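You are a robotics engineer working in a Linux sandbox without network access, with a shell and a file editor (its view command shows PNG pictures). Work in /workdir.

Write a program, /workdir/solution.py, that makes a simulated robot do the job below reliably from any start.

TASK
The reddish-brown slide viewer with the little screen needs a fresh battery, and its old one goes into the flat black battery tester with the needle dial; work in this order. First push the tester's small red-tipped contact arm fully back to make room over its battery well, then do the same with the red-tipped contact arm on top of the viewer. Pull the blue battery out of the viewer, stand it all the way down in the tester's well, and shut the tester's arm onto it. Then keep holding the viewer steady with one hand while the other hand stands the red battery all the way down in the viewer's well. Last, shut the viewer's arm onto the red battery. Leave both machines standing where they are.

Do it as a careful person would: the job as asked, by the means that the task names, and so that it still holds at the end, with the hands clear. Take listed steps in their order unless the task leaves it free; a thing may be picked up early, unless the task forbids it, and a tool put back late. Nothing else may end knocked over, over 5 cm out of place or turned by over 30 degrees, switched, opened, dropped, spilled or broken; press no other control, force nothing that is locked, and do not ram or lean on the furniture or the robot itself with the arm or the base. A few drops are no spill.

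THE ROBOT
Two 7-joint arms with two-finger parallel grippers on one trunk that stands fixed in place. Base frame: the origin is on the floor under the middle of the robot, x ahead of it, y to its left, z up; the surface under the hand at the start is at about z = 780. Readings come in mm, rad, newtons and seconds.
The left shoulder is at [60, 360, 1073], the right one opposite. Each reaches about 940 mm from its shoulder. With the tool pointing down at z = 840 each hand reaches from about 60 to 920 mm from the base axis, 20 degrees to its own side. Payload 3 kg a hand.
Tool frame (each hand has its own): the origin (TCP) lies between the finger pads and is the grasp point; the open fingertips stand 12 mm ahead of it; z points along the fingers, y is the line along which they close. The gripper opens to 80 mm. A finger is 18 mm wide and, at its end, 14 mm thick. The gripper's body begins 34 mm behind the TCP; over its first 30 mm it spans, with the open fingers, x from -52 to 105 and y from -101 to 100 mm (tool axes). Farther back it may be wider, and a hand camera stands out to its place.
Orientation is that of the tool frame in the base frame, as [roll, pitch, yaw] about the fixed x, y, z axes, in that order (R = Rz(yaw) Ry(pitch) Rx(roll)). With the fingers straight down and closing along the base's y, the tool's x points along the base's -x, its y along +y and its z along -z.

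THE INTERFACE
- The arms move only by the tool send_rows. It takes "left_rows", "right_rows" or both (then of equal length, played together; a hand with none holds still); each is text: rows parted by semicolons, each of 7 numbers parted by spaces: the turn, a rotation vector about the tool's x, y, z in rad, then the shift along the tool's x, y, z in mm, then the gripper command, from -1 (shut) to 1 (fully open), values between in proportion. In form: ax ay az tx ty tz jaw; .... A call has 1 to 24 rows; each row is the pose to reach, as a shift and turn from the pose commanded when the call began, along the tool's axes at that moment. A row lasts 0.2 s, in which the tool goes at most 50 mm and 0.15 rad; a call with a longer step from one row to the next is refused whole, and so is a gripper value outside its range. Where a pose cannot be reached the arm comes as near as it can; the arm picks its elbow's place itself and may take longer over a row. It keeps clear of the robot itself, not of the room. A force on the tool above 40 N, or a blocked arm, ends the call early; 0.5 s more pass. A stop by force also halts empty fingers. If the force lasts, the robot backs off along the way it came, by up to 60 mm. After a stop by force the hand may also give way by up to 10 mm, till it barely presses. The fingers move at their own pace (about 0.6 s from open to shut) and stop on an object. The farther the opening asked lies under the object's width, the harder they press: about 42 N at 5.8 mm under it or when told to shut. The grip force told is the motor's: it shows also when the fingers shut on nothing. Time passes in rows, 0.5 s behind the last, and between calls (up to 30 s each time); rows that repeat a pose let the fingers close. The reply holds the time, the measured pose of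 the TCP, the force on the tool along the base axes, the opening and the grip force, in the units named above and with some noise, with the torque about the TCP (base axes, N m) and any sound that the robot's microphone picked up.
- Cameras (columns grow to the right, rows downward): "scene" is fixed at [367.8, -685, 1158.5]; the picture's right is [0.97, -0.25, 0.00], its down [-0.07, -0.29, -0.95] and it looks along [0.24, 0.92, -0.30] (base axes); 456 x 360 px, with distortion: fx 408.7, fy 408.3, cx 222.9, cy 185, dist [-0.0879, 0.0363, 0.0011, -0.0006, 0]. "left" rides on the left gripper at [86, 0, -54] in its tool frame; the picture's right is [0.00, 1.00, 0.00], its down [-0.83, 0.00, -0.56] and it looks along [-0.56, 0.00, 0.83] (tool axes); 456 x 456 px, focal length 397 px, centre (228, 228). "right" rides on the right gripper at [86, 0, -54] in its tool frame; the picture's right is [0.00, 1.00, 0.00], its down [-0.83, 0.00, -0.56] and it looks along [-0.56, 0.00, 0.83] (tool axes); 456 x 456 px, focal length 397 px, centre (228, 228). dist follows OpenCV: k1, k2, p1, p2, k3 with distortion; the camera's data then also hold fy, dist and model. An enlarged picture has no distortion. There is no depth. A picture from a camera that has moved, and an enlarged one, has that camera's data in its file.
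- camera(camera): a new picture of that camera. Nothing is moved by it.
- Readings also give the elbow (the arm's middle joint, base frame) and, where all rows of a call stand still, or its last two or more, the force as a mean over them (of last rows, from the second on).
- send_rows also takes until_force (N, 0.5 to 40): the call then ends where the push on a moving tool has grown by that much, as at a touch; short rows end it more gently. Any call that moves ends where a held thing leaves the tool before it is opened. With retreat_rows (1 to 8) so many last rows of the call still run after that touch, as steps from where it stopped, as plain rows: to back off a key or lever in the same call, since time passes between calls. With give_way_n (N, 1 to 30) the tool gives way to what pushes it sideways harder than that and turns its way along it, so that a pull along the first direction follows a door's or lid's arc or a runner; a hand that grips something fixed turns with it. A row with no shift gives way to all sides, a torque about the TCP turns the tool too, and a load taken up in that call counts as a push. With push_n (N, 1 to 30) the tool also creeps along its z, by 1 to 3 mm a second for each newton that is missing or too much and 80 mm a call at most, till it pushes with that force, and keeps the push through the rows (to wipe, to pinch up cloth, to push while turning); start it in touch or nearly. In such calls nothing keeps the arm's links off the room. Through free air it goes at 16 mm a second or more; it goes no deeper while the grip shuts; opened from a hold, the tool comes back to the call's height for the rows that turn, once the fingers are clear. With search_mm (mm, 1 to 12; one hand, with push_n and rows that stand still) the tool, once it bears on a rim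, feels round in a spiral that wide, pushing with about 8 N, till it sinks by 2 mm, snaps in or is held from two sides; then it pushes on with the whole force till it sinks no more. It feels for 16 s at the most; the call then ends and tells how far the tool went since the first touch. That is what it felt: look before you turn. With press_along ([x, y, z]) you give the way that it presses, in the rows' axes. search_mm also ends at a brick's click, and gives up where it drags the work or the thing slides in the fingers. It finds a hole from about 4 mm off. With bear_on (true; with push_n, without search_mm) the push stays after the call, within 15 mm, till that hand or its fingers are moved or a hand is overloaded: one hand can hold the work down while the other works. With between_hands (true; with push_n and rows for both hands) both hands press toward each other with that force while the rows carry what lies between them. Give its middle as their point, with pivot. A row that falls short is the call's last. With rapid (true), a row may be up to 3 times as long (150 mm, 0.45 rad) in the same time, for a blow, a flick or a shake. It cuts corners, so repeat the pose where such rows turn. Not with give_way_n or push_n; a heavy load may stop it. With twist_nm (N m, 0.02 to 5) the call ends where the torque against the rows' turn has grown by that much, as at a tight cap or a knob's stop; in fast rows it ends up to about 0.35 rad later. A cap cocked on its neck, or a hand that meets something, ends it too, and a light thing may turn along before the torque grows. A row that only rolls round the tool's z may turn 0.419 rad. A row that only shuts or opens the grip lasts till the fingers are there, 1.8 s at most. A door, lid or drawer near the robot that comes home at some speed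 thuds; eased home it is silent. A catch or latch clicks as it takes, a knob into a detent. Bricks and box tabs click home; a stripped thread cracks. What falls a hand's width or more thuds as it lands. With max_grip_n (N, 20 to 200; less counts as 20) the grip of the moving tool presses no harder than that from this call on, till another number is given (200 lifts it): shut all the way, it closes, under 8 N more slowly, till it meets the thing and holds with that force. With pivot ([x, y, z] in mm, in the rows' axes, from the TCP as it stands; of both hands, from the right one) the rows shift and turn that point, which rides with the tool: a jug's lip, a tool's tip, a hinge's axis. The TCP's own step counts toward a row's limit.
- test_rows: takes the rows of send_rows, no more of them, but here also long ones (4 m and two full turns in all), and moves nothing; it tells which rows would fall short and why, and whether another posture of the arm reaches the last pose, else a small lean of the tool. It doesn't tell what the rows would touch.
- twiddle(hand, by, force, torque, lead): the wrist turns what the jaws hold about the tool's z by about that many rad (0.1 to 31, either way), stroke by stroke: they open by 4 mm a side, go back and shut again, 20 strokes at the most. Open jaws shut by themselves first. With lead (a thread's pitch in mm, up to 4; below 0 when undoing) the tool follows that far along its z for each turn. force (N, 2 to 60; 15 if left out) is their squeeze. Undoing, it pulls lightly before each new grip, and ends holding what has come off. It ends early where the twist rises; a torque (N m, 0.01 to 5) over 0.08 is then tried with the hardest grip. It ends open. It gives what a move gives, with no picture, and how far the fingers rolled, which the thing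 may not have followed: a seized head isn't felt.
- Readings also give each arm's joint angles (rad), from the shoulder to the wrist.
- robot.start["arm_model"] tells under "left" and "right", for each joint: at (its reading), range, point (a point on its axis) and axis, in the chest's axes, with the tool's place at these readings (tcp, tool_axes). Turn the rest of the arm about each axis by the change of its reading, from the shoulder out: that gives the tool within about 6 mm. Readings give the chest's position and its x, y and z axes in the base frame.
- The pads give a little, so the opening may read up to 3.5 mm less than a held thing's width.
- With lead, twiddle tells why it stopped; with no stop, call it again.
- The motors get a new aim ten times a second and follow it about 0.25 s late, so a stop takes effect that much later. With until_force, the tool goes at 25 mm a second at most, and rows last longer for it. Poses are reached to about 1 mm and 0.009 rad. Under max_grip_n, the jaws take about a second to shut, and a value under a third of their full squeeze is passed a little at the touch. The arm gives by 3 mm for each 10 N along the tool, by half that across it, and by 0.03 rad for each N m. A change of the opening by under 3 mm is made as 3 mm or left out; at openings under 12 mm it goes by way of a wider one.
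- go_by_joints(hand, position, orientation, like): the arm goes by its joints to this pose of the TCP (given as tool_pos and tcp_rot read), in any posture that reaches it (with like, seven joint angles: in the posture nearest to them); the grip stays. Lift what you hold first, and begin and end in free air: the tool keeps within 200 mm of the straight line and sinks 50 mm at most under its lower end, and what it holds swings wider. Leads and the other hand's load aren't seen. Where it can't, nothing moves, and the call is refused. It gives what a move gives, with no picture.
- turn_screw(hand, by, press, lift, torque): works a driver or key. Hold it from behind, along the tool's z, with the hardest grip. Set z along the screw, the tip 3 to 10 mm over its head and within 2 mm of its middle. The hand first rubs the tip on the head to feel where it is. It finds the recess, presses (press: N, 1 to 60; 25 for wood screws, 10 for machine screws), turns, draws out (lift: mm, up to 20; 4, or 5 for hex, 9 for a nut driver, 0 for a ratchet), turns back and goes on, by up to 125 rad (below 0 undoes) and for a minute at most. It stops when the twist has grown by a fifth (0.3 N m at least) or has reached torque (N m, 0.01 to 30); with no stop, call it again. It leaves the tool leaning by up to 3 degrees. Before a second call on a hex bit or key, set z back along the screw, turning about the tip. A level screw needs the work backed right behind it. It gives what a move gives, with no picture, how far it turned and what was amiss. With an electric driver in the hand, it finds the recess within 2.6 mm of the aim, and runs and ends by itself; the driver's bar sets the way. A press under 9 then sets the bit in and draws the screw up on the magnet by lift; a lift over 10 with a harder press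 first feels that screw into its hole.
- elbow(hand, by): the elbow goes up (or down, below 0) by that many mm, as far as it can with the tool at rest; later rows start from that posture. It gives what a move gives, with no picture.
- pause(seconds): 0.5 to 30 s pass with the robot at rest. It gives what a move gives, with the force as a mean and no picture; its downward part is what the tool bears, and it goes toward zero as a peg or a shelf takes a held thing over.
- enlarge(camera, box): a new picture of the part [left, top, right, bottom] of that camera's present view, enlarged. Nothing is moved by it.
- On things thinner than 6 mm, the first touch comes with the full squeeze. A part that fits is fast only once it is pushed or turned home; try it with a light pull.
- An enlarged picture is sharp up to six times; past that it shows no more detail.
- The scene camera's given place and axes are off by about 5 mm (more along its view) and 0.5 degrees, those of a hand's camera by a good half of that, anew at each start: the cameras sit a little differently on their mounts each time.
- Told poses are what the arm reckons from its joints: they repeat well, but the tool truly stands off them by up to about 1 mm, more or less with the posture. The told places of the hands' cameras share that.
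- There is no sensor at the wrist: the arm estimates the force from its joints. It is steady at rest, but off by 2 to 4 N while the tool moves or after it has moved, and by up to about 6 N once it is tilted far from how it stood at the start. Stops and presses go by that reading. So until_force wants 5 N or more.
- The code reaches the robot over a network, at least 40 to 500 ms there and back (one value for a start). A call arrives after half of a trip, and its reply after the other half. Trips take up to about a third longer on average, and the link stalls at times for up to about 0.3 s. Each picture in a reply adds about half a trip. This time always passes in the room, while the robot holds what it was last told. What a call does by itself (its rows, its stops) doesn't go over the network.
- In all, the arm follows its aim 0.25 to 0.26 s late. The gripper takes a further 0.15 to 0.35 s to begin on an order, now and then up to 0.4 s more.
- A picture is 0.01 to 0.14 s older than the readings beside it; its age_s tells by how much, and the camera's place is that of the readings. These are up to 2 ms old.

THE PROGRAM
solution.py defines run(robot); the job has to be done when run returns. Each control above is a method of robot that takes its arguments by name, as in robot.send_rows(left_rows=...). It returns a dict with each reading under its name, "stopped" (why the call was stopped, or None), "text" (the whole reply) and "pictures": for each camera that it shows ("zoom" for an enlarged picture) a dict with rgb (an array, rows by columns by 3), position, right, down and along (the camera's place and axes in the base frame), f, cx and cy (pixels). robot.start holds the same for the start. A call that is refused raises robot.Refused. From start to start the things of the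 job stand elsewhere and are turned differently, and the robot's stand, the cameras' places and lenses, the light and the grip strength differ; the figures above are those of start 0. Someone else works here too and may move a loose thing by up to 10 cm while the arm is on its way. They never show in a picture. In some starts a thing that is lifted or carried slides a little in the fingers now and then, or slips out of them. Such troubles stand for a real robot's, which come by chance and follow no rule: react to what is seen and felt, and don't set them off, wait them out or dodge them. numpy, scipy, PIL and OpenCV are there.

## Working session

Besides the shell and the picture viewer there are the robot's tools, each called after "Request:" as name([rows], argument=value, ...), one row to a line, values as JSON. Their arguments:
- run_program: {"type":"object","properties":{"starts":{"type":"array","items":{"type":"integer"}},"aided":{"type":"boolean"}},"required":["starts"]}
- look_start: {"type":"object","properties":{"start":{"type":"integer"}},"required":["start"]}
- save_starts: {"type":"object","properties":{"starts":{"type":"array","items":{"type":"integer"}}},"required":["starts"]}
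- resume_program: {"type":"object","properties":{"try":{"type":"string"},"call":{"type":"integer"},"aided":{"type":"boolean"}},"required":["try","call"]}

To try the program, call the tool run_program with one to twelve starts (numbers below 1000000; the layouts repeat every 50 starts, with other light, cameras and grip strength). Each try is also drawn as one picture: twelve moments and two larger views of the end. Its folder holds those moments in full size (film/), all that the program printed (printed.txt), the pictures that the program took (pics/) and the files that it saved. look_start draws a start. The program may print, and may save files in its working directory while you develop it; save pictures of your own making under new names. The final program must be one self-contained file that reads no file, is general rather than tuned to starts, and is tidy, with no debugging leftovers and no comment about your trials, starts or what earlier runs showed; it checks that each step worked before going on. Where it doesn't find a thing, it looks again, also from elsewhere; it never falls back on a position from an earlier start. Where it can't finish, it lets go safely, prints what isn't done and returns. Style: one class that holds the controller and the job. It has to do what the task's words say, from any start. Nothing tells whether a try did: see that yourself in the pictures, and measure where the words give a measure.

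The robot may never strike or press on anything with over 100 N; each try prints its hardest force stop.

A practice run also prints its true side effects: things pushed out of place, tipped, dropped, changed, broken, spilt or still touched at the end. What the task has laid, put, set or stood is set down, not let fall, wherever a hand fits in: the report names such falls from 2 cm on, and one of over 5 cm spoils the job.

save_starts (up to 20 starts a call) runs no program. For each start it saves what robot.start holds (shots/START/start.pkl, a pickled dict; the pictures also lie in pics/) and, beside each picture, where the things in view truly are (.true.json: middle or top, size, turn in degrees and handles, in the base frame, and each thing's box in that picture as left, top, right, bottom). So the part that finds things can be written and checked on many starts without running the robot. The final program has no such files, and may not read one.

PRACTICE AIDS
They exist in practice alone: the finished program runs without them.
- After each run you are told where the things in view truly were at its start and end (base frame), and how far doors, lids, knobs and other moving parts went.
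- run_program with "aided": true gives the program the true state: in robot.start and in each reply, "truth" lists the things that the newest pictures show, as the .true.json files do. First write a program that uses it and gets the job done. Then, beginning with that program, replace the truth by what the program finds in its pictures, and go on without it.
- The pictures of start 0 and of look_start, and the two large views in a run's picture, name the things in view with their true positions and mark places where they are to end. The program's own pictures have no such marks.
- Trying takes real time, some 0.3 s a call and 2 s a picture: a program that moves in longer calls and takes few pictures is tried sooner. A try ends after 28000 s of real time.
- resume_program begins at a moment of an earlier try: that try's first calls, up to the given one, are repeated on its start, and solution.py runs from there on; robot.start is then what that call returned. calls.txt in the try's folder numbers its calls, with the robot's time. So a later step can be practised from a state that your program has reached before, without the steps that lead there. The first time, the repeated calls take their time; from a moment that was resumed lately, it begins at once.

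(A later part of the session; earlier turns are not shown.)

Request:
run_program(starts=[0,20,25,23], aided=true)

```text
start 0: the program ran to its end; ended at 99 s after 52 calls; force stops 4, the hardest at 71 N; side effects: none; picture: runs/007_start0/film.png
truly, at the start (base frame, mm): tester contact arm middle [627.0, 90.0, 846.0], turned to -0.0 degrees (shut 0.0, open 100.0); viewer contact arm middle [630.0, -75.0, 877.0], turned to 1.8 degrees (shut 0.0, open 100.0); battery middle [637.0, -78.0, 850.0], turned 69.0 degrees; tester well top [635.0, 90.0, 795.0], turned -90.0 degrees; slide viewer middle [636.0, -33.0, 827.0], turned -111.0 degrees; battery middle [545.0, -213.0, 805.0], turned -114.0 degrees; viewer battery well top [637.0, -78.0, 825.0], turned -111.0 degrees; test key middle [610.0, 152.0, 824.0], slid to -0.0 (shut 0.0, open 4.0); battery tester middle [630.0, 130.0, 812.0], turned -90.0 degrees; viewer switch middle [574.0, -51.0, 816.0], turned to 0.0 degrees (shut 0.0, open 60.0); old statement middle [772.0, 110.0, 780.0], turned -92.0 degrees; book plate middle [772.0, 285.0, 780.0], turned -88.0 degrees; stamp pad middle [600.0, 500.0, 787.0], turned 90.0 degrees; tare key middle [752.0, 436.0, 805.0], slid to -0.0 (shut 0.0, open 4.0)
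truly, at the end (base frame, mm): tester contact arm middle [628.0, 95.0, 846.0], turned to -0.0 degrees (shut 0.0, open 100.0); viewer contact arm middle [647.0, -49.0, 877.0], turned to 1.8 degrees (shut 0.0, open 100.0); battery middle [654.0, -52.0, 850.0], turned 69.0 degrees; tester well top [636.0, 95.0, 795.0], turned -91.0 degrees; slide viewer middle [652.0, -7.0, 827.0], turned -111.0 degrees; battery middle [545.0, -213.0, 805.0], turned -114.0 degrees; viewer battery well top [654.0, -52.0, 825.0], turned -111.0 degrees; viewer switch middle [590.0, -25.0, 816.0], turned to 0.0 degrees (shut 0.0, open 60.0); battery tester middle [632.0, 135.0, 812.0], turned -91.0 degrees; test key middle [612.0, 158.0, 824.0], slid to -0.0 (shut 0.0, open 4.0); old statement middle [772.0, 110.0, 780.0], turned -92.0 degrees; seed envelope middle [900.0, 110.0, 780.0], turned -89.0 degrees; book plate middle [772.0, 285.0, 780.0], turned -88.0 degrees; rubber stamp middle [925.0, -170.0, 819.0], turned -90.0 degrees; record card middle [900.0, 285.0, 780.0], turned -90.0 degrees
truly, parts that move: tester contact arm turns from 0 (shut) to 100 (open) degrees: -0 at the start, -0 to -0 on the way, -0 at the end; viewer contact arm turns from 0 (shut) to 100 (open) degrees: 1.8 at the start, 1.5 to 1.8 on the way, 1.8 at the end; test key slides from 0 (shut) to 4 (open) mm: -0 at the start, -0 to -0 on the way, -0 at the end; viewer switch turns from 0 (shut) to 60 (open) degrees: 0 at the start, 0 to 0 on the way, 0 at the end; tare key slides from 0 (shut) to 4 (open) mm: -0 at the start, -0 to -0 on the way, -0 at the end
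[-0.9, 0.1, -0.2] stopped in row 3 (right hand): the force on the tool passed its limit at 45 N (the readings are from after the stop); the commanded pose is now the measured one []
10 f [ 0.9 -1.3 -2.1] tan 2.3 err [ 3.4  5.1 15.1] L [-2.3, 1.8, 5.7] stopped in row 3 (right hand): the force on the tool passed its limit at 41 N (the readings are from after the stop); the commanded pose is now the measured one []
20 f [ 8.1 -0.9 17.8] tan -16.4 err [3.4 4.  9.7] L [-0.5, 1.4, -0.4] None []
[(-0.0, [628.0, 93.0, 846.0], None, None), (None, [631.0, 133.0, 812.0], -91.0, 0)]
40 f [ 3.1 -3.8 18.7] tan -11.9 err [-3.3 -3.4  0.6] L [-0.8, 1.0, -0.3] None []
60 f [ 1.2 -2.8  7.9] tan -1.5 err [-0.7 -0.7 -6.2] L [-1.4, 1.1, -0.5] None []
[(-0.0, [628.0, 95.0, 846.0], None, None), (None, [631.0, 135.0, 812.0], -91.0, 0)]
80 f [ 1.4 -1.8 -4.6] tan 2.6 err [ 0.4  0.8 -3.5] L [-1.5, 0.9, 0.0] None []
95 f [ 0.8 -0.5 -5.1] tan 0.1 err [ 0.4 -0.  -0.3] L [-1.6, 1.1, 0.0] None []
103 f [ 0.7 -0.  -6.6] tan -1.5 err [-0.6 -0.   0.4] L [-1.0, 0.9, 0.0] None []
[(-0.0, [628.0, 95.0, 846.0], None, None), (None, [631.0, 135.0, 812.0], -91.0, 0)]
[(-0.0, [628.0, 95.0, 846.0], None, None), (None, [632.0, 135.0, 812.0], -91.0, 0)]
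['chest position: [-0.3, 0.0, 1073.0]', 'chest axes: [[1.0, 0.0, 0.0005], [0.0, 1.0, 0.0], [-0.0005, 0.0, 1.0]]', 'stops so far: 4, the hardest at 71 N'] [643.8, 15.9, 869.7] [643.15803209  16.22146235 864.6792578 ] [-3.7, 0.8, 16.6] [-0.2  0.5 -0.1]
f0 [-0.9 -4.9  0.2] [-0.22631813 -1.15658677  0.28046194]
5 f [-3.6 -0.3 -1.8] tan 1.8 err [-0.4 -0.2 -0.6] L [-5.4, 1.8, 18.8] None []
10 f [-2.9 -1.  -1.8] tan 1.9 err [-0.3 -0.5  0.1] L [-5.4, 1.6, 18.7] None []
20 f [-4.1 -2.1 -3.8] tan 4.3 err [-0.5  0.2  0.1] L [-5.4, 1.8, 18.8] None []
[(1.5, [647.0, -49.0, 877.0], None, None), (None, [653.0, -7.0, 827.0], -112.0, 0)]
40 f [-3.7 -1.1 -3.1] tan 3.1 err [ 0.5 -0.1  0.1] L [-5.3, 1.7, 18.7] None []
60 f [-3.8 -0.3 -2.5] tan 1.5 err [-0.4  0.3 -0.3] L [-5.4, 1.6, 18.8] None []
[(1.5, [647.0, -49.0, 877.0], None, None), (None, [653.0, -7.0, 827.0], -111.0, 0)]
80 f [-3.3  0.3 -3. ] tan 0.2 err [0.3 0.  0.2] L [-5.2, 1.7, 18.6] None []
95 f [-4.9  0.8 -2.3] tan -1.0 err [0.1 0.2 0. ] L [-5.3, 1.8, 18.6] None []
103 f [-4.7 -0.2 -2. ] tan -0.2 err [-0.2  0.2 -0.3] L [-5.3, 1.8, 18.7] None []
[(1.5, [647.0, -49.0, 877.0], None, None), (None, [653.0, -7.0, 827.0], -111.0, 0)]
[(1.8, [647.0, -49.0, 877.0], None, None), (None, [652.0, -7.0, 827.0], -111.0, 0)]

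start 20: the program ran to its end; ended at 89 s after 52 calls; force stops 0; side effects: none; picture: runs/007_start20/film.png
truly, at the start (base frame, mm): tester contact arm middle [577.0, 140.0, 846.0], turned to -0.0 degrees (shut 0.0, open 100.0); viewer contact arm middle [777.0, -36.0, 877.0], turned to 1.8 degrees (shut 0.0, open 100.0); battery middle [785.0, -36.0, 850.0], turned 86.0 degrees; tester well top [585.0, 140.0, 795.0], turned -90.0 degrees; slide viewer middle [770.0, 6.0, 827.0], turned -94.0 degrees; battery middle [417.0, 13.0, 805.0], turned 158.0 degrees; viewer battery well top [785.0, -36.0, 825.0], turned -94.0 degrees; test key middle [560.0, 202.0, 824.0], slid to -0.0 (shut 0.0, open 4.0); battery tester middle [580.0, 180.0, 812.0], turned -90.0 degrees; book plate middle [722.0, 335.0, 780.0], turned -88.0 degrees; old statement middle [722.0, 160.0, 780.0], turned -92.0 degrees; tare key middle [702.0, 486.0, 805.0], slid to -0.0 (shut 0.0, open 4.0); stamp pad middle [550.0, 550.0, 787.0], turned 90.0 degrees; record card middle [850.0, 335.0, 780.0], turned -90.0 degrees; viewer switch middle [716.0, -29.0, 816.0], turned to 0.0 degrees (shut 0.0, open 60.0); letter scale middle [770.0, 530.0, 794.0], turned -95.0 degrees
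truly, at the end (base frame, mm): tester contact arm middle [613.0, 141.0, 873.0], turned to 100.0 degrees (shut 0.0, open 100.0); viewer contact arm middle [814.0, -36.0, 903.0], turned to 99.5 degrees (shut 0.0, open 100.0); battery middle [788.0, -35.0, 850.0], turned 87.0 degrees; tester well top [586.0, 140.0, 795.0], turned -90.0 degrees; slide viewer middle [773.0, 7.0, 827.0], turned -93.0 degrees; battery middle [417.0, 13.0, 805.0], turned 158.0 degrees; viewer battery well top [788.0, -35.0, 825.0], turned -93.0 degrees; viewer switch middle [720.0, -29.0, 816.0], turned to 0.0 degrees (shut 0.0, open 60.0); old statement middle [722.0, 160.0, 780.0], turned -92.0 degrees; rubber stamp middle [875.0, -120.0, 819.0], turned -90.0 degrees; seed envelope middle [850.0, 160.0, 780.0], turned -89.0 degrees; battery tester middle [581.0, 180.0, 812.0], turned -90.0 degrees; test key middle [561.0, 202.0, 824.0], slid to -0.0 (shut 0.0, open 4.0); seal press middle [1045.0, -10.0, 817.0], turned -85.0 degrees; book plate middle [722.0, 335.0, 780.0], turned -88.0 degrees; record card middle [850.0, 335.0, 780.0], turned -90.0 degrees
truly, parts that move: tester contact arm turns from 0 (shut) to 100 (open) degrees: -0 at the start, -0 to 100 on the way, 100 at the end; viewer contact arm turns from 0 (shut) to 100 (open) degrees: 1.8 at the start, 1.5 to 99.5 on the way, 99.5 at the end; test key slides from 0 (shut) to 4 (open) mm: -0 at the start, -0 to -0 on the way, -0 at the end; tare key slides from 0 (shut) to 4 (open) mm: -0 at the start, -0 to -0 on the way, -0 at the end; viewer switch turns from 0 (shut) to 60 (open) degrees: 0 at the start, 0 to 0 on the way, 0 at the end
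0.0, 0.0005], [0.0, 1.0, 0.0002], [-0.0005, -0.0002, 1.0]]'] [598.6, 208.3, 834.9] [597.         208.91464906 834.6792578 ] [-5.5, -0.8, 18.5] [-1.7 -0.9  0.8]
f0 [1.3 1.5 2.8] [ 0.4        -0.7846893   0.28046194]
5 f [ 1.  -1.3 -0.2] tan 0.3 err [-0.5 -0.  -0.3] L [-5.4, -0.9, 18.4] None []
10 f [ 2.  -1.1  0. ] tan 0.2 err [0.4 0.  0.4] L [-5.4, -0.8, 18.4] None []
20 f [-0.1 -1.3 -0.7] tan 1.1 err [-0.7 -0.  -0.6] L [-5.4, -0.9, 18.4] None []
[(19.5, [580.0, 140.0, 856.0], None, None), (None, [581.0, 180.0, 812.0], -90.0, 0)]
40 f [ 0.5 -0.8 -2.1] tan 2.1 err [ 0.3 -0.3  0.3] L [-5.2, -1.0, 18.4] None []
60 f [ 0.3 -1.9 -1.6] tan 2.4 err [ 0.3 -0.  -0.1] L [-5.3, -1.0, 18.4] None []
[(58.6, [593.0, 140.0, 870.0], None, None), (None, [581.0, 180.0, 812.0], -90.0, 0)]
80 f [-0.9 -1.  -1.6] tan 1.3 err [-0.4 -0.2  0. ] L [-5.3, -1.0, 18.4] None []
95 f [-0.8 -2.1  0.8] tan 2.2 err [0.2 0.3 0. ] L [-5.2, -0.9, 18.4] None []
103 f [ 0.9 -5.2  0. ] tan 5.1 err [ 0.1 -0.9  0.1] L [-3.7, -0.9, 18.2] None []
[(100.0, [613.0, 140.0, 873.0], None, None), (None, [581.0, 180.0, 812.0], -90.0, 0)]
[(100.0, [613.0, 141.0, 873.0], None, None), (None, [581.0, 180.0, 812.0], -90.0, 0)]
["left joints allow a turn about the tool's z of: [2.443, -3.84]", 'chest position: [-0.5, -0.0, 1072.9]', 'chest axes: [[1.0, 0.0, 0.0006], [0.0, 1.0, 0.0], [-0.0006, 0.0, 1.0]]'] [769.4, 34.0, 869.8] [767.8608338   34.28141886 864.6792578 ] [-4.6, 0.8, 17.3] [-1.1  0.6 -1.5]
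f0 [ 2.1 -8.7  3.8] [ 1.8539983  -5.86912305  0.68046194]
5 f [-11.5  -3.   -1.7] tan 2.0 err [-5.5 -2.6 -0.7] L [-1.8, 6.1, 19.1] None []
10 f [-12.7  -5.7  -1.9] tan 2.9 err [-1.8 -1.1 -0.2] L [-1.4, 4.2, 18.2] None []
20 f [-11.4  -7.8  -2.2] tan 4.7 err [-0.8 -0.6  0.4] L [0.1, 2.7, 18.0] None []
[(15.5, [782.0, -34.0, 884.0], None, None), (None, [774.0, 7.0, 827.0], -94.0, 0)]
40 f [-12.5  -9.2   2.3] tan 4.1 err [-0.7 -0.4  1.6] L [1.7, 1.4, 17.5] None []
60 f [-10.9  -3.   -1.5] tan 3.3 err [ 3.3  2.  -1.7] L [0.9, 1.7, 17.9] None []
[(56.6, [795.0, -35.0, 899.0], None, None), (None, [774.0, 7.0, 827.0], -93.0, 0)]
80 f [-8.7 -3.1 -2.7] tan 3.5 err [0.2 0.1 0. ] L [1.0, 1.6, 18.0] None []
95 f [-9.3 -2.2 -1.6] tan 2.0 err [-0.4 -0.  -0.2] L [1.0, 1.6, 17.9] None []
103 f [-10.4  -2.4  -2.7] tan 1.8 err [-0.1  0.2  0. ] L [0.9, 1.6, 17.9] None []
[(99.5, [815.0, -37.0, 903.0], None, None), (None, [774.0, 7.0, 827.0], -93.0, 0)]
[(99.5, [814.0, -36.0, 903.0], None, None), (None, [773.0, 7.0, 827.0], -93.0, 0)]

start 25: the program ran to its end; ended at 84 s after 52 calls; force stops 0; side effects: none; picture: runs/007_start25/film.png
truly, at the start (base frame, mm): tester contact arm middle [577.0, 140.0, 846.0], turned to -0.0 degrees (shut 0.0, open 100.0); viewer contact arm middle [734.0, -51.0, 877.0], turned to 1.8 degrees (shut 0.0, open 100.0); battery middle [741.0, -51.0, 850.0], turned 95.0 degrees; tester well top [585.0, 140.0, 795.0], turned -90.0 degrees; slide viewer middle [720.0, -12.0, 827.0], turned -85.0 degrees; battery middle [445.0, 77.0, 805.0], turned 15.0 degrees; viewer battery well top [741.0, -51.0, 825.0], turned -85.0 degrees; test key middle [560.0, 202.0, 824.0], slid to -0.0 (shut 0.0, open 4.0); battery tester middle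 [580.0, 180.0, 812.0], turned -90.0 degrees; old statement middle [722.0, 160.0, 780.0], turned -92.0 degrees; book plate middle [722.0, 335.0, 780.0], turned -88.0 degrees; viewer switch middle [672.0, -55.0, 816.0], turned to 0.0 degrees (shut 0.0, open 60.0); tare key middle [702.0, 486.0, 805.0], slid to -0.0 (shut 0.0, open 4.0)
truly, at the end (base frame, mm): tester contact arm middle [614.0, 141.0, 873.0], turned to 100.0 degrees (shut 0.0, open 100.0); viewer contact arm middle [769.0, -47.0, 903.0], turned to 100.0 degrees (shut 0.0, open 100.0); battery middle [743.0, -49.0, 850.0], turned 95.0 degrees; tester well top [587.0, 140.0, 795.0], turned -89.0 degrees; slide viewer middle [722.0, -10.0, 827.0], turned -85.0 degrees; battery middle [445.0, 77.0, 805.0], turned 15.0 degrees; viewer battery well top [743.0, -49.0, 825.0], turned -85.0 degrees; viewer switch middle [674.0, -53.0, 816.0], turned to 0.0 degrees (shut 0.0, open 60.0); old statement middle [722.0, 160.0, 780.0], turned -92.0 degrees; rubber stamp middle [875.0, -120.0, 819.0], turned -90.0 degrees; seed envelope middle [850.0, 160.0, 780.0], turned -89.0 degrees; battery tester middle [581.0, 180.0, 812.0], turned -89.0 degrees; test key middle [561.0, 202.0, 824.0], slid to -0.0 (shut 0.0, open 4.0); seal press lever middle [1060.0, -9.0, 873.0], turned to -0.0 degrees (shut 0.0, open 36.0); book plate middle [722.0, 335.0, 780.0], turned -88.0 degrees; seal press middle [1045.0, -10.0, 817.0], turned -85.0 degrees
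truly, parts that move: tester contact arm turns from 0 (shut) to 100 (open) degrees: -0 at the start, -0 to 100 on the way, 100 at the end; viewer contact arm turns from 0 (shut) to 100 (open) degrees: 1.8 at the start, 1.5 to 100 on the way, 100 at the end; test key slides from 0 (shut) to 4 (open) mm: -0 at the start, -0 to -0 on the way, -0 at the end; viewer switch turns from 0 (shut) to 60 (open) degrees: 0 at the start, 0 to 0 on the way, 0 at the end; tare key slides from 0 (shut) to 4 (open) mm: -0 at the start, -0 to -0 on the way, -0 at the end; seal press lever turns from 0 (shut) to 36 (open) degrees: -0 at the start, -0 to -0 on the way, -0 at the end
0.0005, -0.0001, 1.0]]'] [598.4, 208.4, 834.8] [597.         208.91464906 834.6792578 ] [-4.3, -0.5, 17.5] [-1.4 -0.8 -0.6]
f0 [-1.1 -0.1 -0.4] [-0.5         0.5153107   0.28046194]
5 f [-0.5  1.4 -0.1] tan -0.0 err [-0.1  0.3 -0.4] L [-3.6, -0.6, 17.7] None []
10 f [ 0.1  0.4 -1.6] tan 1.5 err [0.2 0.2 0.1] L [-3.7, -0.5, 17.5] None []
20 f [-0.3  0.5 -0.6] tan 0.4 err [-0.5  0.3 -0.2] L [-3.9, -0.7, 17.5] None []
[(21.2, [580.0, 140.0, 856.0], None, None), (None, [581.0, 180.0, 812.0], -90.0, 0)]
40 f [-0.5  0.1 -0.4] tan 0.2 err [ 0.8 -0.8 -0. ] L [-3.6, -0.8, 17.5] None []
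60 f [-0.3  1.3 -0.7] tan -0.8 err [-0.4  0.1  0. ] L [-3.7, -0.7, 17.5] None []
[(60.4, [593.0, 140.0, 870.0], None, None), (None, [581.0, 180.0, 812.0], -90.0, 0)]
80 f [-0.3  0.2 -0.1] tan -0.2 err [-0.1  0.4 -0.1] L [-3.7, -1.0, 17.4] None []
95 f [-0.6  0.5 -1.7] tan -0.6 err [-0.  -0.5  0. ] L [-3.9, -0.4, 17.4] None []
103 f [ 0.3 -2.9 -1.1] tan 2.6 err [ 0.1 -0.3  0.3] L [-0.6, -2.6, 18.6] None []
[(100.0, [614.0, 140.0, 873.0], None, None), (None, [582.0, 180.0, 812.0], -89.0, 0)]
[(100.0, [614.0, 141.0, 873.0], None, None), (None, [581.0, 180.0, 812.0], -89.0, 0)]
["left joints allow a turn about the tool's z of: [2.967, -3.665]", 'chest position: [-0.5, 0.1, 1073.2]', 'chest axes: [[1.0, 0.0, 0.0004], [0.0, 1.0, 0.0], [-0.0004, 0.0, 1.0]]'] [714.1, 15.8, 869.8] [713.07740922  15.73498167 864.6792578 ] [-3.2, -1.1, 16.3] [-1.3 -0.8  0.2]
f0 [  0.8 -11.8   1.2] [ 2.74790174 -7.37603957 -0.01953806]
5 f [-12.4  -0.5  -1. ] tan 1.0 err [-8.3 -1.9  0.1] L [-4.1, 6.7, 18.5] None []
10 f [-11.1   0.8  -2.3] tan 2.1 err [ 0.9 -0.4 -0.6] L [-2.4, 4.7, 17.5] None []
20 f [-12.8  -0.7  -1.6] tan 1.7 err [-0.2 -0.1  0.1] L [-2.6, 4.7, 17.5] None []
[(19.2, [738.0, -50.0, 885.0], None, None), (None, [723.0, -10.0, 827.0], -85.0, 0)]
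40 f [-11.8   0.7  -2.1] tan 1.1 err [0.  0.1 0.4] L [-2.7, 4.6, 17.5] None []
60 f [-12.6  -0.9  -3.7] tan 2.6 err [ 0.5  0.1 -0.3] L [-2.5, 4.9, 17.7] None []
[(55.8, [749.0, -49.0, 899.0], None, None), (None, [723.0, -10.0, 827.0], -85.0, 0)]
80 f [-11.8  -0.5  -1.8] tan 0.8 err [-0.5 -0.8  0. ] L [-2.5, 4.9, 17.3] None []
95 f [-13.2  -0.8  -2.1] tan 0.6 err [-0.3  0.9 -0.1] L [-2.5, 4.8, 17.4] None []
103 f [-11.9  -2.2  -0.7] tan 2.0 err [ 0.4 -0.6  0.1] L [-2.2, 4.4, 17.3] None []
[(100.0, [770.0, -47.0, 903.0], None, None), (None, [723.0, -10.0, 827.0], -85.0, 0)]
[(100.0, [769.0, -47.0, 903.0], None, None), (None, [722.0, -10.0, 827.0], -85.0, 0)]

start 23: the program ran to its end; ended at 88 s after 52 calls; force stops 0; side effects: none; picture: runs/007_start23/film.png
truly, at the start (base frame, mm): tester contact arm middle [627.0, 140.0, 846.0], turned to -0.0 degrees (shut 0.0, open 100.0); viewer contact arm middle [651.0, -111.0, 877.0], turned to 1.8 degrees (shut 0.0, open 100.0); battery middle [657.0, -115.0, 850.0], turned 51.0 degrees; tester well top [635.0, 140.0, 795.0], turned -90.0 degrees; slide viewer middle [669.0, -72.0, 827.0], turned -129.0 degrees; battery middle [607.0, 71.0, 805.0], turned -103.0 degrees; viewer battery well top [657.0, -115.0, 825.0], turned -129.0 degrees; viewer switch middle [605.0, -70.0, 816.0], turned to 0.0 degrees (shut 0.0, open 60.0); test key middle [610.0, 202.0, 824.0], slid to -0.0 (shut 0.0, open 4.0); battery tester middle [630.0, 180.0, 812.0], turned -90.0 degrees; book plate middle [772.0, 335.0, 780.0], turned -88.0 degrees; old statement middle [772.0, 160.0, 780.0], turned -92.0 degrees; rechargeable battery middle [850.0, -340.0, 805.0], turned -71.0 degrees; rechargeable battery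 middle [850.0, -385.0, 805.0], turned -180.0 degrees
truly, at the end (base frame, mm): tester contact arm middle [663.0, 141.0, 873.0], turned to 100.0 degrees (shut 0.0, open 100.0); viewer contact arm middle [655.0, -109.0, 879.0], turned to 5.8 degrees (shut 0.0, open 100.0); battery middle [661.0, -113.0, 850.0], turned 51.0 degrees; tester well top [636.0, 141.0, 795.0], turned -89.0 degrees; slide viewer middle [673.0, -70.0, 827.0], turned -129.0 degrees; battery middle [607.0, 71.0, 805.0], turned -103.0 degrees; viewer battery well top [661.0, -113.0, 825.0], turned -129.0 degrees; viewer switch middle [609.0, -69.0, 816.0], turned to 0.0 degrees (shut 0.0, open 60.0); battery tester middle [631.0, 181.0, 812.0], turned -89.0 degrees; old statement middle [772.0, 160.0, 780.0], turned -92.0 degrees; test key middle [610.0, 202.0, 824.0], slid to -0.0 (shut 0.0, open 4.0); rubber stamp middle [925.0, -120.0, 819.0], turned -90.0 degrees; seed envelope middle [900.0, 160.0, 780.0], turned -89.0 degrees; book plate middle [772.0, 335.0, 780.0], turned -88.0 degrees; seal press lever middle [1110.0, -9.0, 873.0], turned to -0.0 degrees (shut 0.0, open 36.0); seal press middle [1095.0, -10.0, 817.0], turned -85.0 degrees
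truly, parts that move: tester contact arm turns from 0 (shut) to 100 (open) degrees: -0 at the start, -0 to 100 on the way, 100 at the end; viewer contact arm turns from 0 (shut) to 100 (open) degrees: 1.8 at the start, 1.5 to 5.8 on the way, 5.8 at the end; viewer switch turns from 0 (shut) to 60 (open) degrees: 0 at the start, 0 to 0 on the way, 0 at the end; test key slides from 0 (shut) to 4 (open) mm: -0 at the start, -0 to -0 on the way, -0 at the end; tare key slides from 0 (shut) to 4 (open) mm: -0 at the start, -0 to -0 on the way, -0 at the end; seal press lever turns from 0 (shut) to 36 (open) degrees: -0 at the start, -0 to -0 on the way, -0 at the end
.0, 1.0, 0.0001], [-0.0004, -0.0001, 1.0]]'] [647.8, 209.4, 834.8] [647.         208.91464906 834.6792578 ] [-2.8, -0.9, 17.0] [ 0.7 -0.4  1.4]
f0 [ 3.3 -0.3  0.2] [ 0.6        -0.1846893   0.58046194]
5 f [ 0.1 -2.   0.2] tan -0.0 err [-0.3  0.2 -0.3] L [-2.7, -1.1, 17.0] None []
10 f [-0.9 -2.9 -0.2] tan 0.7 err [ 0.7  0.  -0.2] L [-2.7, -1.1, 16.9] None []
20 f [-0.1 -0.5 -0.1] tan 0.3 err [-0.1 -0.2  0.8] L [-3.6, -1.1, 19.2] None []
[(20.4, [630.0, 140.0, 856.0], None, None), (None, [630.0, 180.0, 812.0], -90.0, 0)]
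40 f [-1.1 -0.7 -1.2] tan 1.4 err [-0.6 -0.5 -0.4] L [-2.8, -1.1, 17.0] None []
60 f [-0.2 -2.5 -0.5] tan 2.4 err [ 1.  -0.   0.1] L [-2.8, -1.3, 17.0] None []
[(59.3, [642.0, 140.0, 870.0], None, None), (None, [630.0, 180.0, 812.0], -90.0, 0)]
80 f [ 0.3 -2.9 -1.1] tan 3.0 err [-0.5  0.3 -0.2] L [-2.9, -1.3, 17.0] None []
95 f [-1.6 -2.1 -1.2] tan 2.0 err [ 0.4 -0.   0. ] L [-2.8, -1.2, 17.1] None []
103 f [-2.3 -3.1 -1.8] tan 2.6 err [-0.4 -1.1  0.1] L [-2.4, 0.1, 18.9] None []
[(100.0, [663.0, 141.0, 873.0], None, None), (None, [631.0, 180.0, 812.0], -89.0, 0)]
[(100.0, [663.0, 141.0, 873.0], None, None), (None, [631.0, 181.0, 812.0], -89.0, 0)]
["left joints allow a turn about the tool's z of: [1.92, -4.189]", 'chest position: [-0.5, -0.0, 1072.9]', 'chest axes: [[1.0, 0.0, 0.0005], [0.0, 1.0, -0.0001], [-0.0005, 0.0001, 1.0]]'] [683.3, -47.6, 870.0] [683.27218274 -47.5982102  864.6792578 ] [-4.6, 1.1, 17.7] [-0.2 -0.6 -0.3]
f0 [-3.9 -7.8  1.3] [-1.95594476 -3.13046843 -0.01953806]
5 f [-10.5  -0.2  -3.8] tan 3.8 err [-3.7 -0.9 -0.4] L [1.1, 6.3, 19.0] None []
10 f [-11.   -1.2  -1.8] tan 2.0 err [0.1 0.1 0.6] L [1.3, 6.2, 19.0] None []
20 f [-9.8 -1.  -1.2] tan 1.5 err [-0.2 -0.2 -0.2] L [1.4, 6.1, 19.0] None []
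[(5.8, [657.0, -108.0, 879.0], None, None), (None, [675.0, -69.0, 827.0], -129.0, 0)]
40 f [-9.5 -0.7 -1. ] tan 1.2 err [ 0.5  0.  -0.1] L [1.4, 6.0, 18.9] None []
60 f [-9.1  0.1 -0.8] tan 0.3 err [-0.6 -0.1  0.8] L [2.0, 5.7, 17.4] None []
[(5.8, [657.0, -108.0, 879.0], None, None), (None, [675.0, -69.0, 827.0], -129.0, 0)]
80 f [-8.8 -0.4  0.1] tan 0.4 err [-0.2  0.1 -0.1] L [2.1, 5.7, 17.3] None []
95 f [-11.4   0.3  -1.2] tan -0.4 err [0.8 0.1 0.1] L [2.1, 5.8, 17.3] None []
103 f [-9.5 -0.1  0.7] tan 0.2 err [-0.9  0.  -0.3] L [2.1, 5.8, 17.2] None []
[(5.8, [657.0, -108.0, 879.0], None, None), (None, [675.0, -69.0, 827.0], -129.0, 0)]
[(5.8, [655.0, -109.0, 879.0], None, None), (None, [673.0, -70.0, 827.0], -129.0, 0)]
```

```bash
cd /workdir; for d in $(ls -d runs/* | tail -4); do echo $d; cat $d/printed.txt; done
```

```text
runs/007_start0
["left joints allow a turn about the tool's z of: [2.793, -4.189]", 'chest position: [-0.7, -0.0, 1073.1]', 'chest axes: [[1.0, 0.0, 0.0005], [0.0, 1.0, 0.0001], [-0.0005, -0.0001, 1.0]]'] [647.3, 159.0, 834.8] [647.         158.91464906 834.6792578 ] [-5.2, -1.5, 19.4] [-0.6 -0.1 -0.6]
stopped stopped in row 3 (right hand): the force on the tool passed its limit at 71 N (the readings are from after the stop); the commanded pose is now the measured one
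stopped stopped in row 5 (right hand): the force on the tool passed its limit at 44 N (the readings are from after the stop); the commanded pose is now the measured one
f0 [-1.  -0.7  4.5] [  5.7        -12.0846893   25.38046194]
5 f [-0.6  1.3 -2.1] tan 2.0 err [ 2.9  5.1 17.6] L [-0.9, 0.1, -0.2] stopped in row 3 (right hand): the force on the tool passed its limit at 45 N (the readings are from after the stop); the commanded pose is now the measured one []
10 f [ 0.9 -1.3 -2.1] tan 2.3 err [ 3.4  5.1 15.1] L [-2.3, 1.8, 5.7] stopped in row 3 (right hand): the force on the tool passed its limit at 41 N (the readings are from after the stop); the commanded pose is now the measured one []
20 f [ 8.1 -0.9 17.8] tan -16.4 err [3.4 4.  9.7] L [-0.5, 1.4, -0.4] None []
[(-0.0, [628.0, 93.0, 846.0], None, None), (None, [631.0, 133.0, 812.0], -91.0, 0)]
40 f [ 3.1 -3.8 18.7] tan -11.9 err [-3.3 -3.4  0.6] L [-0.8, 1.0, -0.3] None []
60 f [ 1.2 -2.8  7.9] tan -1.5 err [-0.7 -0.7 -6.2] L [-1.4, 1.1, -0.5] None []
[(-0.0, [628.0, 95.0, 846.0], None, None), (None, [631.0, 135.0, 812.0], -91.0, 0)]
80 f [ 1.4 -1.8 -4.6] tan 2.6 err [ 0.4  0.8 -3.5] L [-1.5, 0.9, 0.0] None []
95 f [ 0.8 -0.5 -5.1] tan 0.1 err [ 0.4 -0.  -0.3] L [-1.6, 1.1, 0.0] None []
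103 f [ 0.7 -0.  -6.6] tan -1.5 err [-0.6 -0.   0.4] L [-1.0, 0.9, 0.0] None []
[(-0.0, [628.0, 95.0, 846.0], None, None), (None, [631.0, 135.0, 812.0], -91.0, 0)]
[(-0.0, [628.0, 95.0, 846.0], None, None), (None, [632.0, 135.0, 812.0], -91.0, 0)]
['chest position: [-0.3, 0.0, 1073.0]', 'chest axes: [[1.0, 0.0, 0.0005], [0.0, 1.0, 0.0], [-0.0005, 0.0, 1.0]]', 'stops so far: 4, the hardest at 71 N'] [643.8, 15.9, 869.7] [643.15803209  16.22146235 864.6792578 ] [-3.7, 0.8, 16.6] [-0.2  0.5 -0.1]
f0 [-0.9 -4.9  0.2] [-0.22631813 -1.15658677  0.28046194]
5 f [-3.6 -0.3 -1.8] tan 1.8 err [-0.4 -0.2 -0.6] L [-5.4, 1.8, 18.8] None []
10 f [-2.9 -1.  -1.8] tan 1.9 err [-0.3 -0.5  0.1] L [-5.4, 1.6, 18.7] None []
20 f [-4.1 -2.1 -3.8] tan 4.3 err [-0.5  0.2  0.1] L [-5.4, 1.8, 18.8] None []
[(1.5, [647.0, -49.0, 877.0], None, None), (None, [653.0, -7.0, 827.0], -112.0, 0)]
40 f [-3.7 -1.1 -3.1] tan 3.1 err [ 0.5 -0.1  0.1] L [-5.3, 1.7, 18.7] None []
60 f [-3.8 -0.3 -2.5] tan 1.5 err [-0.4  0.3 -0.3] L [-5.4, 1.6, 18.8] None []
[(1.5, [647.0, -49.0, 877.0], None, None), (None, [653.0, -7.0, 827.0], -111.0, 0)]
80 f [-3.3  0.3 -3. ] tan 0.2 err [0.3 0.  0.2] L [-5.2, 1.7, 18.6] None []
95 f [-4.9  0.8 -2.3] tan -1.0 err [0.1 0.2 0. ] L [-5.3, 1.8, 18.6] None []
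103 f [-4.7 -0.2 -2. ] tan -0.2 err [-0.2  0.2 -0.3] L [-5.3, 1.8, 18.7] None []
[(1.5, [647.0, -49.0, 877.0], None, None), (None, [653.0, -7.0, 827.0], -111.0, 0)]
[(1.8, [647.0, -49.0, 877.0], None, None), (None, [652.0, -7.0, 827.0], -111.0, 0)]
runs/007_start20
["left joints allow a turn about the tool's z of: [2.793, -4.363]", 'chest position: [-0.5, -0.1, 1072.9]', 'chest axes: [[1.0, 0.0, 0.0005], [0.0, 1.0, 0.0002], [-0.0005, -0.0002, 1.0]]'] [598.6, 208.3, 834.9] [597.         208.91464906 834.6792578 ] [-5.5, -0.8, 18.5] [-1.7 -0.9  0.8]
f0 [1.3 1.5 2.8] [ 0.4        -0.7846893   0.28046194]
5 f [ 1.  -1.3 -0.2] tan 0.3 err [-0.5 -0.  -0.3] L [-5.4, -0.9, 18.4] None []
10 f [ 2.  -1.1  0. ] tan 0.2 err [0.4 0.  0.4] L [-5.4, -0.8, 18.4] None []
20 f [-0.1 -1.3 -0.7] tan 1.1 err [-0.7 -0.  -0.6] L [-5.4, -0.9, 18.4] None []
[(19.5, [580.0, 140.0, 856.0], None, None), (None, [581.0, 180.0, 812.0], -90.0, 0)]
40 f [ 0.5 -0.8 -2.1] tan 2.1 err [ 0.3 -0.3  0.3] L [-5.2, -1.0, 18.4] None []
60 f [ 0.3 -1.9 -1.6] tan 2.4 err [ 0.3 -0.  -0.1] L [-5.3, -1.0, 18.4] None []
[(58.6, [593.0, 140.0, 870.0], None, None), (None, [581.0, 180.0, 812.0], -90.0, 0)]
80 f [-0.9 -1.  -1.6] tan 1.3 err [-0.4 -0.2  0. ] L [-5.3, -1.0, 18.4] None []
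95 f [-0.8 -2.1  0.8] tan 2.2 err [0.2 0.3 0. ] L [-5.2, -0.9, 18.4] None []
103 f [ 0.9 -5.2  0. ] tan 5.1 err [ 0.1 -0.9  0.1] L [-3.7, -0.9, 18.2] None []
[(100.0, [613.0, 140.0, 873.0], None, None), (None, [581.0, 180.0, 812.0], -90.0, 0)]
[(100.0, [613.0, 141.0, 873.0], None, None), (None, [581.0, 180.0, 812.0], -90.0, 0)]
["left joints allow a turn about the tool's z of: [2.443, -3.84]", 'chest position: [-0.5, -0.0, 1072.9]', 'chest axes: [[1.0, 0.0, 0.0006], [0.0, 1.0, 0.0], [-0.0006, 0.0, 1.0]]'] [769.4, 34.0, 869.8] [767.8608338   34.28141886 864.6792578 ] [-4.6, 0.8, 17.3] [-1.1  0.6 -1.5]
f0 [ 2.1 -8.7  3.8] [ 1.8539983  -5.86912305  0.68046194]
5 f [-11.5  -3.   -1.7] tan 2.0 err [-5.5 -2.6 -0.7] L [-1.8, 6.1, 19.1] None []
10 f [-12.7  -5.7  -1.9] tan 2.9 err [-1.8 -1.1 -0.2] L [-1.4, 4.2, 18.2] None []
20 f [-11.4  -7.8  -2.2] tan 4.7 err [-0.8 -0.6  0.4] L [0.1, 2.7, 18.0] None []
[(15.5, [782.0, -34.0, 884.0], None, None), (None, [774.0, 7.0, 827.0], -94.0, 0)]
40 f [-12.5  -9.2   2.3] tan 4.1 err [-0.7 -0.4  1.6] L [1.7, 1.4, 17.5] None []
60 f [-10.9  -3.   -1.5] tan 3.3 err [ 3.3  2.  -1.7] L [0.9, 1.7, 17.9] None []
[(56.6, [795.0, -35.0, 899.0], None, None), (None, [774.0, 7.0, 827.0], -93.0, 0)]
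80 f [-8.7 -3.1 -2.7] tan 3.5 err [0.2 0.1 0. ] L [1.0, 1.6, 18.0] None []
95 f [-9.3 -2.2 -1.6] tan 2.0 err [-0.4 -0.  -0.2] L [1.0, 1.6, 17.9] None []
103 f [-10.4  -2.4  -2.7] tan 1.8 err [-0.1  0.2  0. ] L [0.9, 1.6, 17.9] None []
[(99.5, [815.0, -37.0, 903.0], None, None), (None, [774.0, 7.0, 827.0], -93.0, 0)]
[(99.5, [814.0, -36.0, 903.0], None, None), (None, [773.0, 7.0, 827.0], -93.0, 0)]
runs/007_start23
["left joints allow a turn about the tool's z of: [2.793, -4.189]", 'chest position: [-0.4, -0.2, 1072.9]', 'chest axes: [[1.0, 0.0, 0.0004], [0.0, 1.0, 0.0001], [-0.0004, -0.0001, 1.0]]'] [647.8, 209.4, 834.8] [647.         208.91464906 834.6792578 ] [-2.8, -0.9, 17.0] [ 0.7 -0.4  1.4]
f0 [ 3.3 -0.3  0.2] [ 0.6        -0.1846893   0.58046194]
5 f [ 0.1 -2.   0.2] tan -0.0 err [-0.3  0.2 -0.3] L [-2.7, -1.1, 17.0] None []
10 f [-0.9 -2.9 -0.2] tan 0.7 err [ 0.7  0.  -0.2] L [-2.7, -1.1, 16.9] None []
20 f [-0.1 -0.5 -0.1] tan 0.3 err [-0.1 -0.2  0.8] L [-3.6, -1.1, 19.2] None []
[(20.4, [630.0, 140.0, 856.0], None, None), (None, [630.0, 180.0, 812.0], -90.0, 0)]
40 f [-1.1 -0.7 -1.2] tan 1.4 err [-0.6 -0.5 -0.4] L [-2.8, -1.1, 17.0] None []
60 f [-0.2 -2.5 -0.5] tan 2.4 err [ 1.  -0.   0.1] L [-2.8, -1.3, 17.0] None []
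[(59.3, [642.0, 140.0, 870.0], None, None), (None, [630.0, 180.0, 812.0], -90.0, 0)]
80 f [ 0.3 -2.9 -1.1] tan 3.0 err [-0.5  0.3 -0.2] L [-2.9, -1.3, 17.0] None []
95 f [-1.6 -2.1 -1.2] tan 2.0 err [ 0.4 -0.   0. ] L [-2.8, -1.2, 17.1] None []
103 f [-2.3 -3.1 -1.8] tan 2.6 err [-0.4 -1.1  0.1] L [-2.4, 0.1, 18.9] None []
[(100.0, [663.0, 141.0, 873.0], None, None), (None, [631.0, 180.0, 812.0], -89.0, 0)]
[(100.0, [663.0, 141.0, 873.0], None, None), (None, [631.0, 181.0, 812.0], -89.0, 0)]
["left joints allow a turn about the tool's z of: [1.92, -4.189]", 'chest position: [-0.5, -0.0, 1072.9]', 'chest axes: [[1.0, 0.0, 0.0005], [0.0, 1.0, -0.0001], [-0.0005, 0.0001, 1.0]]'] [683.3, -47.6, 870.0] [683.27218274 -47.5982102  864.6792578 ] [-4.6, 1.1, 17.7] [-0.2 -0.6 -0.3]
f0 [-3.9 -7.8  1.3] [-1.95594476 -3.13046843 -0.01953806]
5 f [-10.5  -0.2  -3.8] tan 3.8 err [-3.7 -0.9 -0.4] L [1.1, 6.3, 19.0] None []
10 f [-11.   -1.2  -1.8] tan 2.0 err [0.1 0.1 0.6] L [1.3, 6.2, 19.0] None []
20 f [-9.8 -1.  -1.2] tan 1.5 err [-0.2 -0.2 -0.2] L [1.4, 6.1, 19.0] None []
[(5.8, [657.0, -108.0, 879.0], None, None), (None, [675.0, -69.0, 827.0], -129.0, 0)]
40 f [-9.5 -0.7 -1. ] tan 1.2 err [ 0.5  0.  -0.1] L [1.4, 6.0, 18.9] None []
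60 f [-9.1  0.1 -0.8] tan 0.3 err [-0.6 -0.1  0.8] L [2.0, 5.7, 17.4] None []
[(5.8, [657.0, -108.0, 879.0], None, None), (None, [675.0, -69.0, 827.0], -129.0, 0)]
80 f [-8.8 -0.4  0.1] tan 0.4 err [-0.2  0.1 -0.1] L [2.1, 5.7, 17.3] None []
95 f [-11.4   0.3  -1.2] tan -0.4 err [0.8 0.1 0.1] L [2.1, 5.8, 17.3] None []
103 f [-9.5 -0.1  0.7] tan 0.2 err [-0.9  0.  -0.3] L [2.1, 5.8, 17.2] None []
[(5.8, [657.0, -108.0, 879.0], None, None), (None, [675.0, -69.0, 827.0], -129.0, 0)]
[(5.8, [655.0, -109.0, 879.0], None, None), (None, [673.0, -70.0, 827.0], -129.0, 0)]
runs/007_start25
["left joints allow a turn about the tool's z of: [2.793, -4.363]", 'chest position: [-0.5, -0.0, 1073.2]', 'chest axes: [[1.0, 0.0, 0.0005], [0.0, 1.0, 0.0001], [-0.0005, -0.0001, 1.0]]'] [598.4, 208.4, 834.8] [597.         208.91464906 834.6792578 ] [-4.3, -0.5, 17.5] [-1.4 -0.8 -0.6]
f0 [-1.1 -0.1 -0.4] [-0.5         0.5153107   0.28046194]
5 f [-0.5  1.4 -0.1] tan -0.0 err [-0.1  0.3 -0.4] L [-3.6, -0.6, 17.7] None []
10 f [ 0.1  0.4 -1.6] tan 1.5 err [0.2 0.2 0.1] L [-3.7, -0.5, 17.5] None []
20 f [-0.3  0.5 -0.6] tan 0.4 err [-0.5  0.3 -0.2] L [-3.9, -0.7, 17.5] None []
[(21.2, [580.0, 140.0, 856.0], None, None), (None, [581.0, 180.0, 812.0], -90.0, 0)]
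40 f [-0.5  0.1 -0.4] tan 0.2 err [ 0.8 -0.8 -0. ] L [-3.6, -0.8, 17.5] None []
60 f [-0.3  1.3 -0.7] tan -0.8 err [-0.4  0.1  0. ] L [-3.7, -0.7, 17.5] None []
[(60.4, [593.0, 140.0, 870.0], None, None), (None, [581.0, 180.0, 812.0], -90.0, 0)]
80 f [-0.3  0.2 -0.1] tan -0.2 err [-0.1  0.4 -0.1] L [-3.7, -1.0, 17.4] None []
95 f [-0.6  0.5 -1.7] tan -0.6 err [-0.  -0.5  0. ] L [-3.9, -0.4, 17.4] None []
103 f [ 0.3 -2.9 -1.1] tan 2.6 err [ 0.1 -0.3  0.3] L [-0.6, -2.6, 18.6] None []
[(100.0, [614.0, 140.0, 873.0], None, None), (None, [582.0, 180.0, 812.0], -89.0, 0)]
[(100.0, [614.0, 141.0, 873.0], None, None), (None, [581.0, 180.0, 812.0], -89.0, 0)]
["left joints allow a turn about the tool's z of: [2.967, -3.665]", 'chest position: [-0.5, 0.1, 1073.2]', 'chest axes: [[1.0, 0.0, 0.0004], [0.0, 1.0, 0.0], [-0.0004, 0.0, 1.0]]'] [714.1, 15.8, 869.8] [713.07740922  15.73498167 864.6792578 ] [-3.2, -1.1, 16.3] [-1.3 -0.8  0.2]
f0 [  0.8 -11.8   1.2] [ 2.74790174 -7.37603957 -0.01953806]
5 f [-12.4  -0.5  -1. ] tan 1.0 err [-8.3 -1.9  0.1] L [-4.1, 6.7, 18.5] None []
10 f [-11.1   0.8  -2.3] tan 2.1 err [ 0.9 -0.4 -0.6] L [-2.4, 4.7, 17.5] None []
20 f [-12.8  -0.7  -1.6] tan 1.7 err [-0.2 -0.1  0.1] L [-2.6, 4.7, 17.5] None []
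[(19.2, [738.0, -50.0, 885.0], None, None), (None, [723.0, -10.0, 827.0], -85.0, 0)]
40 f [-11.8   0.7  -2.1] tan 1.1 err [0.  0.1 0.4] L [-2.7, 4.6, 17.5] None []
60 f [-12.6  -0.9  -3.7] tan 2.6 err [ 0.5  0.1 -0.3] L [-2.5, 4.9, 17.7] None []
[(55.8, [749.0, -49.0, 899.0], None, None), (None, [723.0, -10.0, 827.0], -85.0, 0)]
80 f [-11.8  -0.5  -1.8] tan 0.8 err [-0.5 -0.8  0. ] L [-2.5, 4.9, 17.3] None []
95 f [-13.2  -0.8  -2.1] tan 0.6 err [-0.3  0.9 -0.1] L [-2.5, 4.8, 17.4] None []
103 f [-11.9  -2.2  -0.7] tan 2.0 err [ 0.4 -0.6  0.1] L [-2.2, 4.4, 17.3] None []
[(100.0, [770.0, -47.0, 903.0], None, None), (None, [723.0, -10.0, 827.0], -85.0, 0)]
[(100.0, [769.0, -47.0, 903.0], None, None), (None, [722.0, -10.0, 827.0], -85.0, 0)]
```

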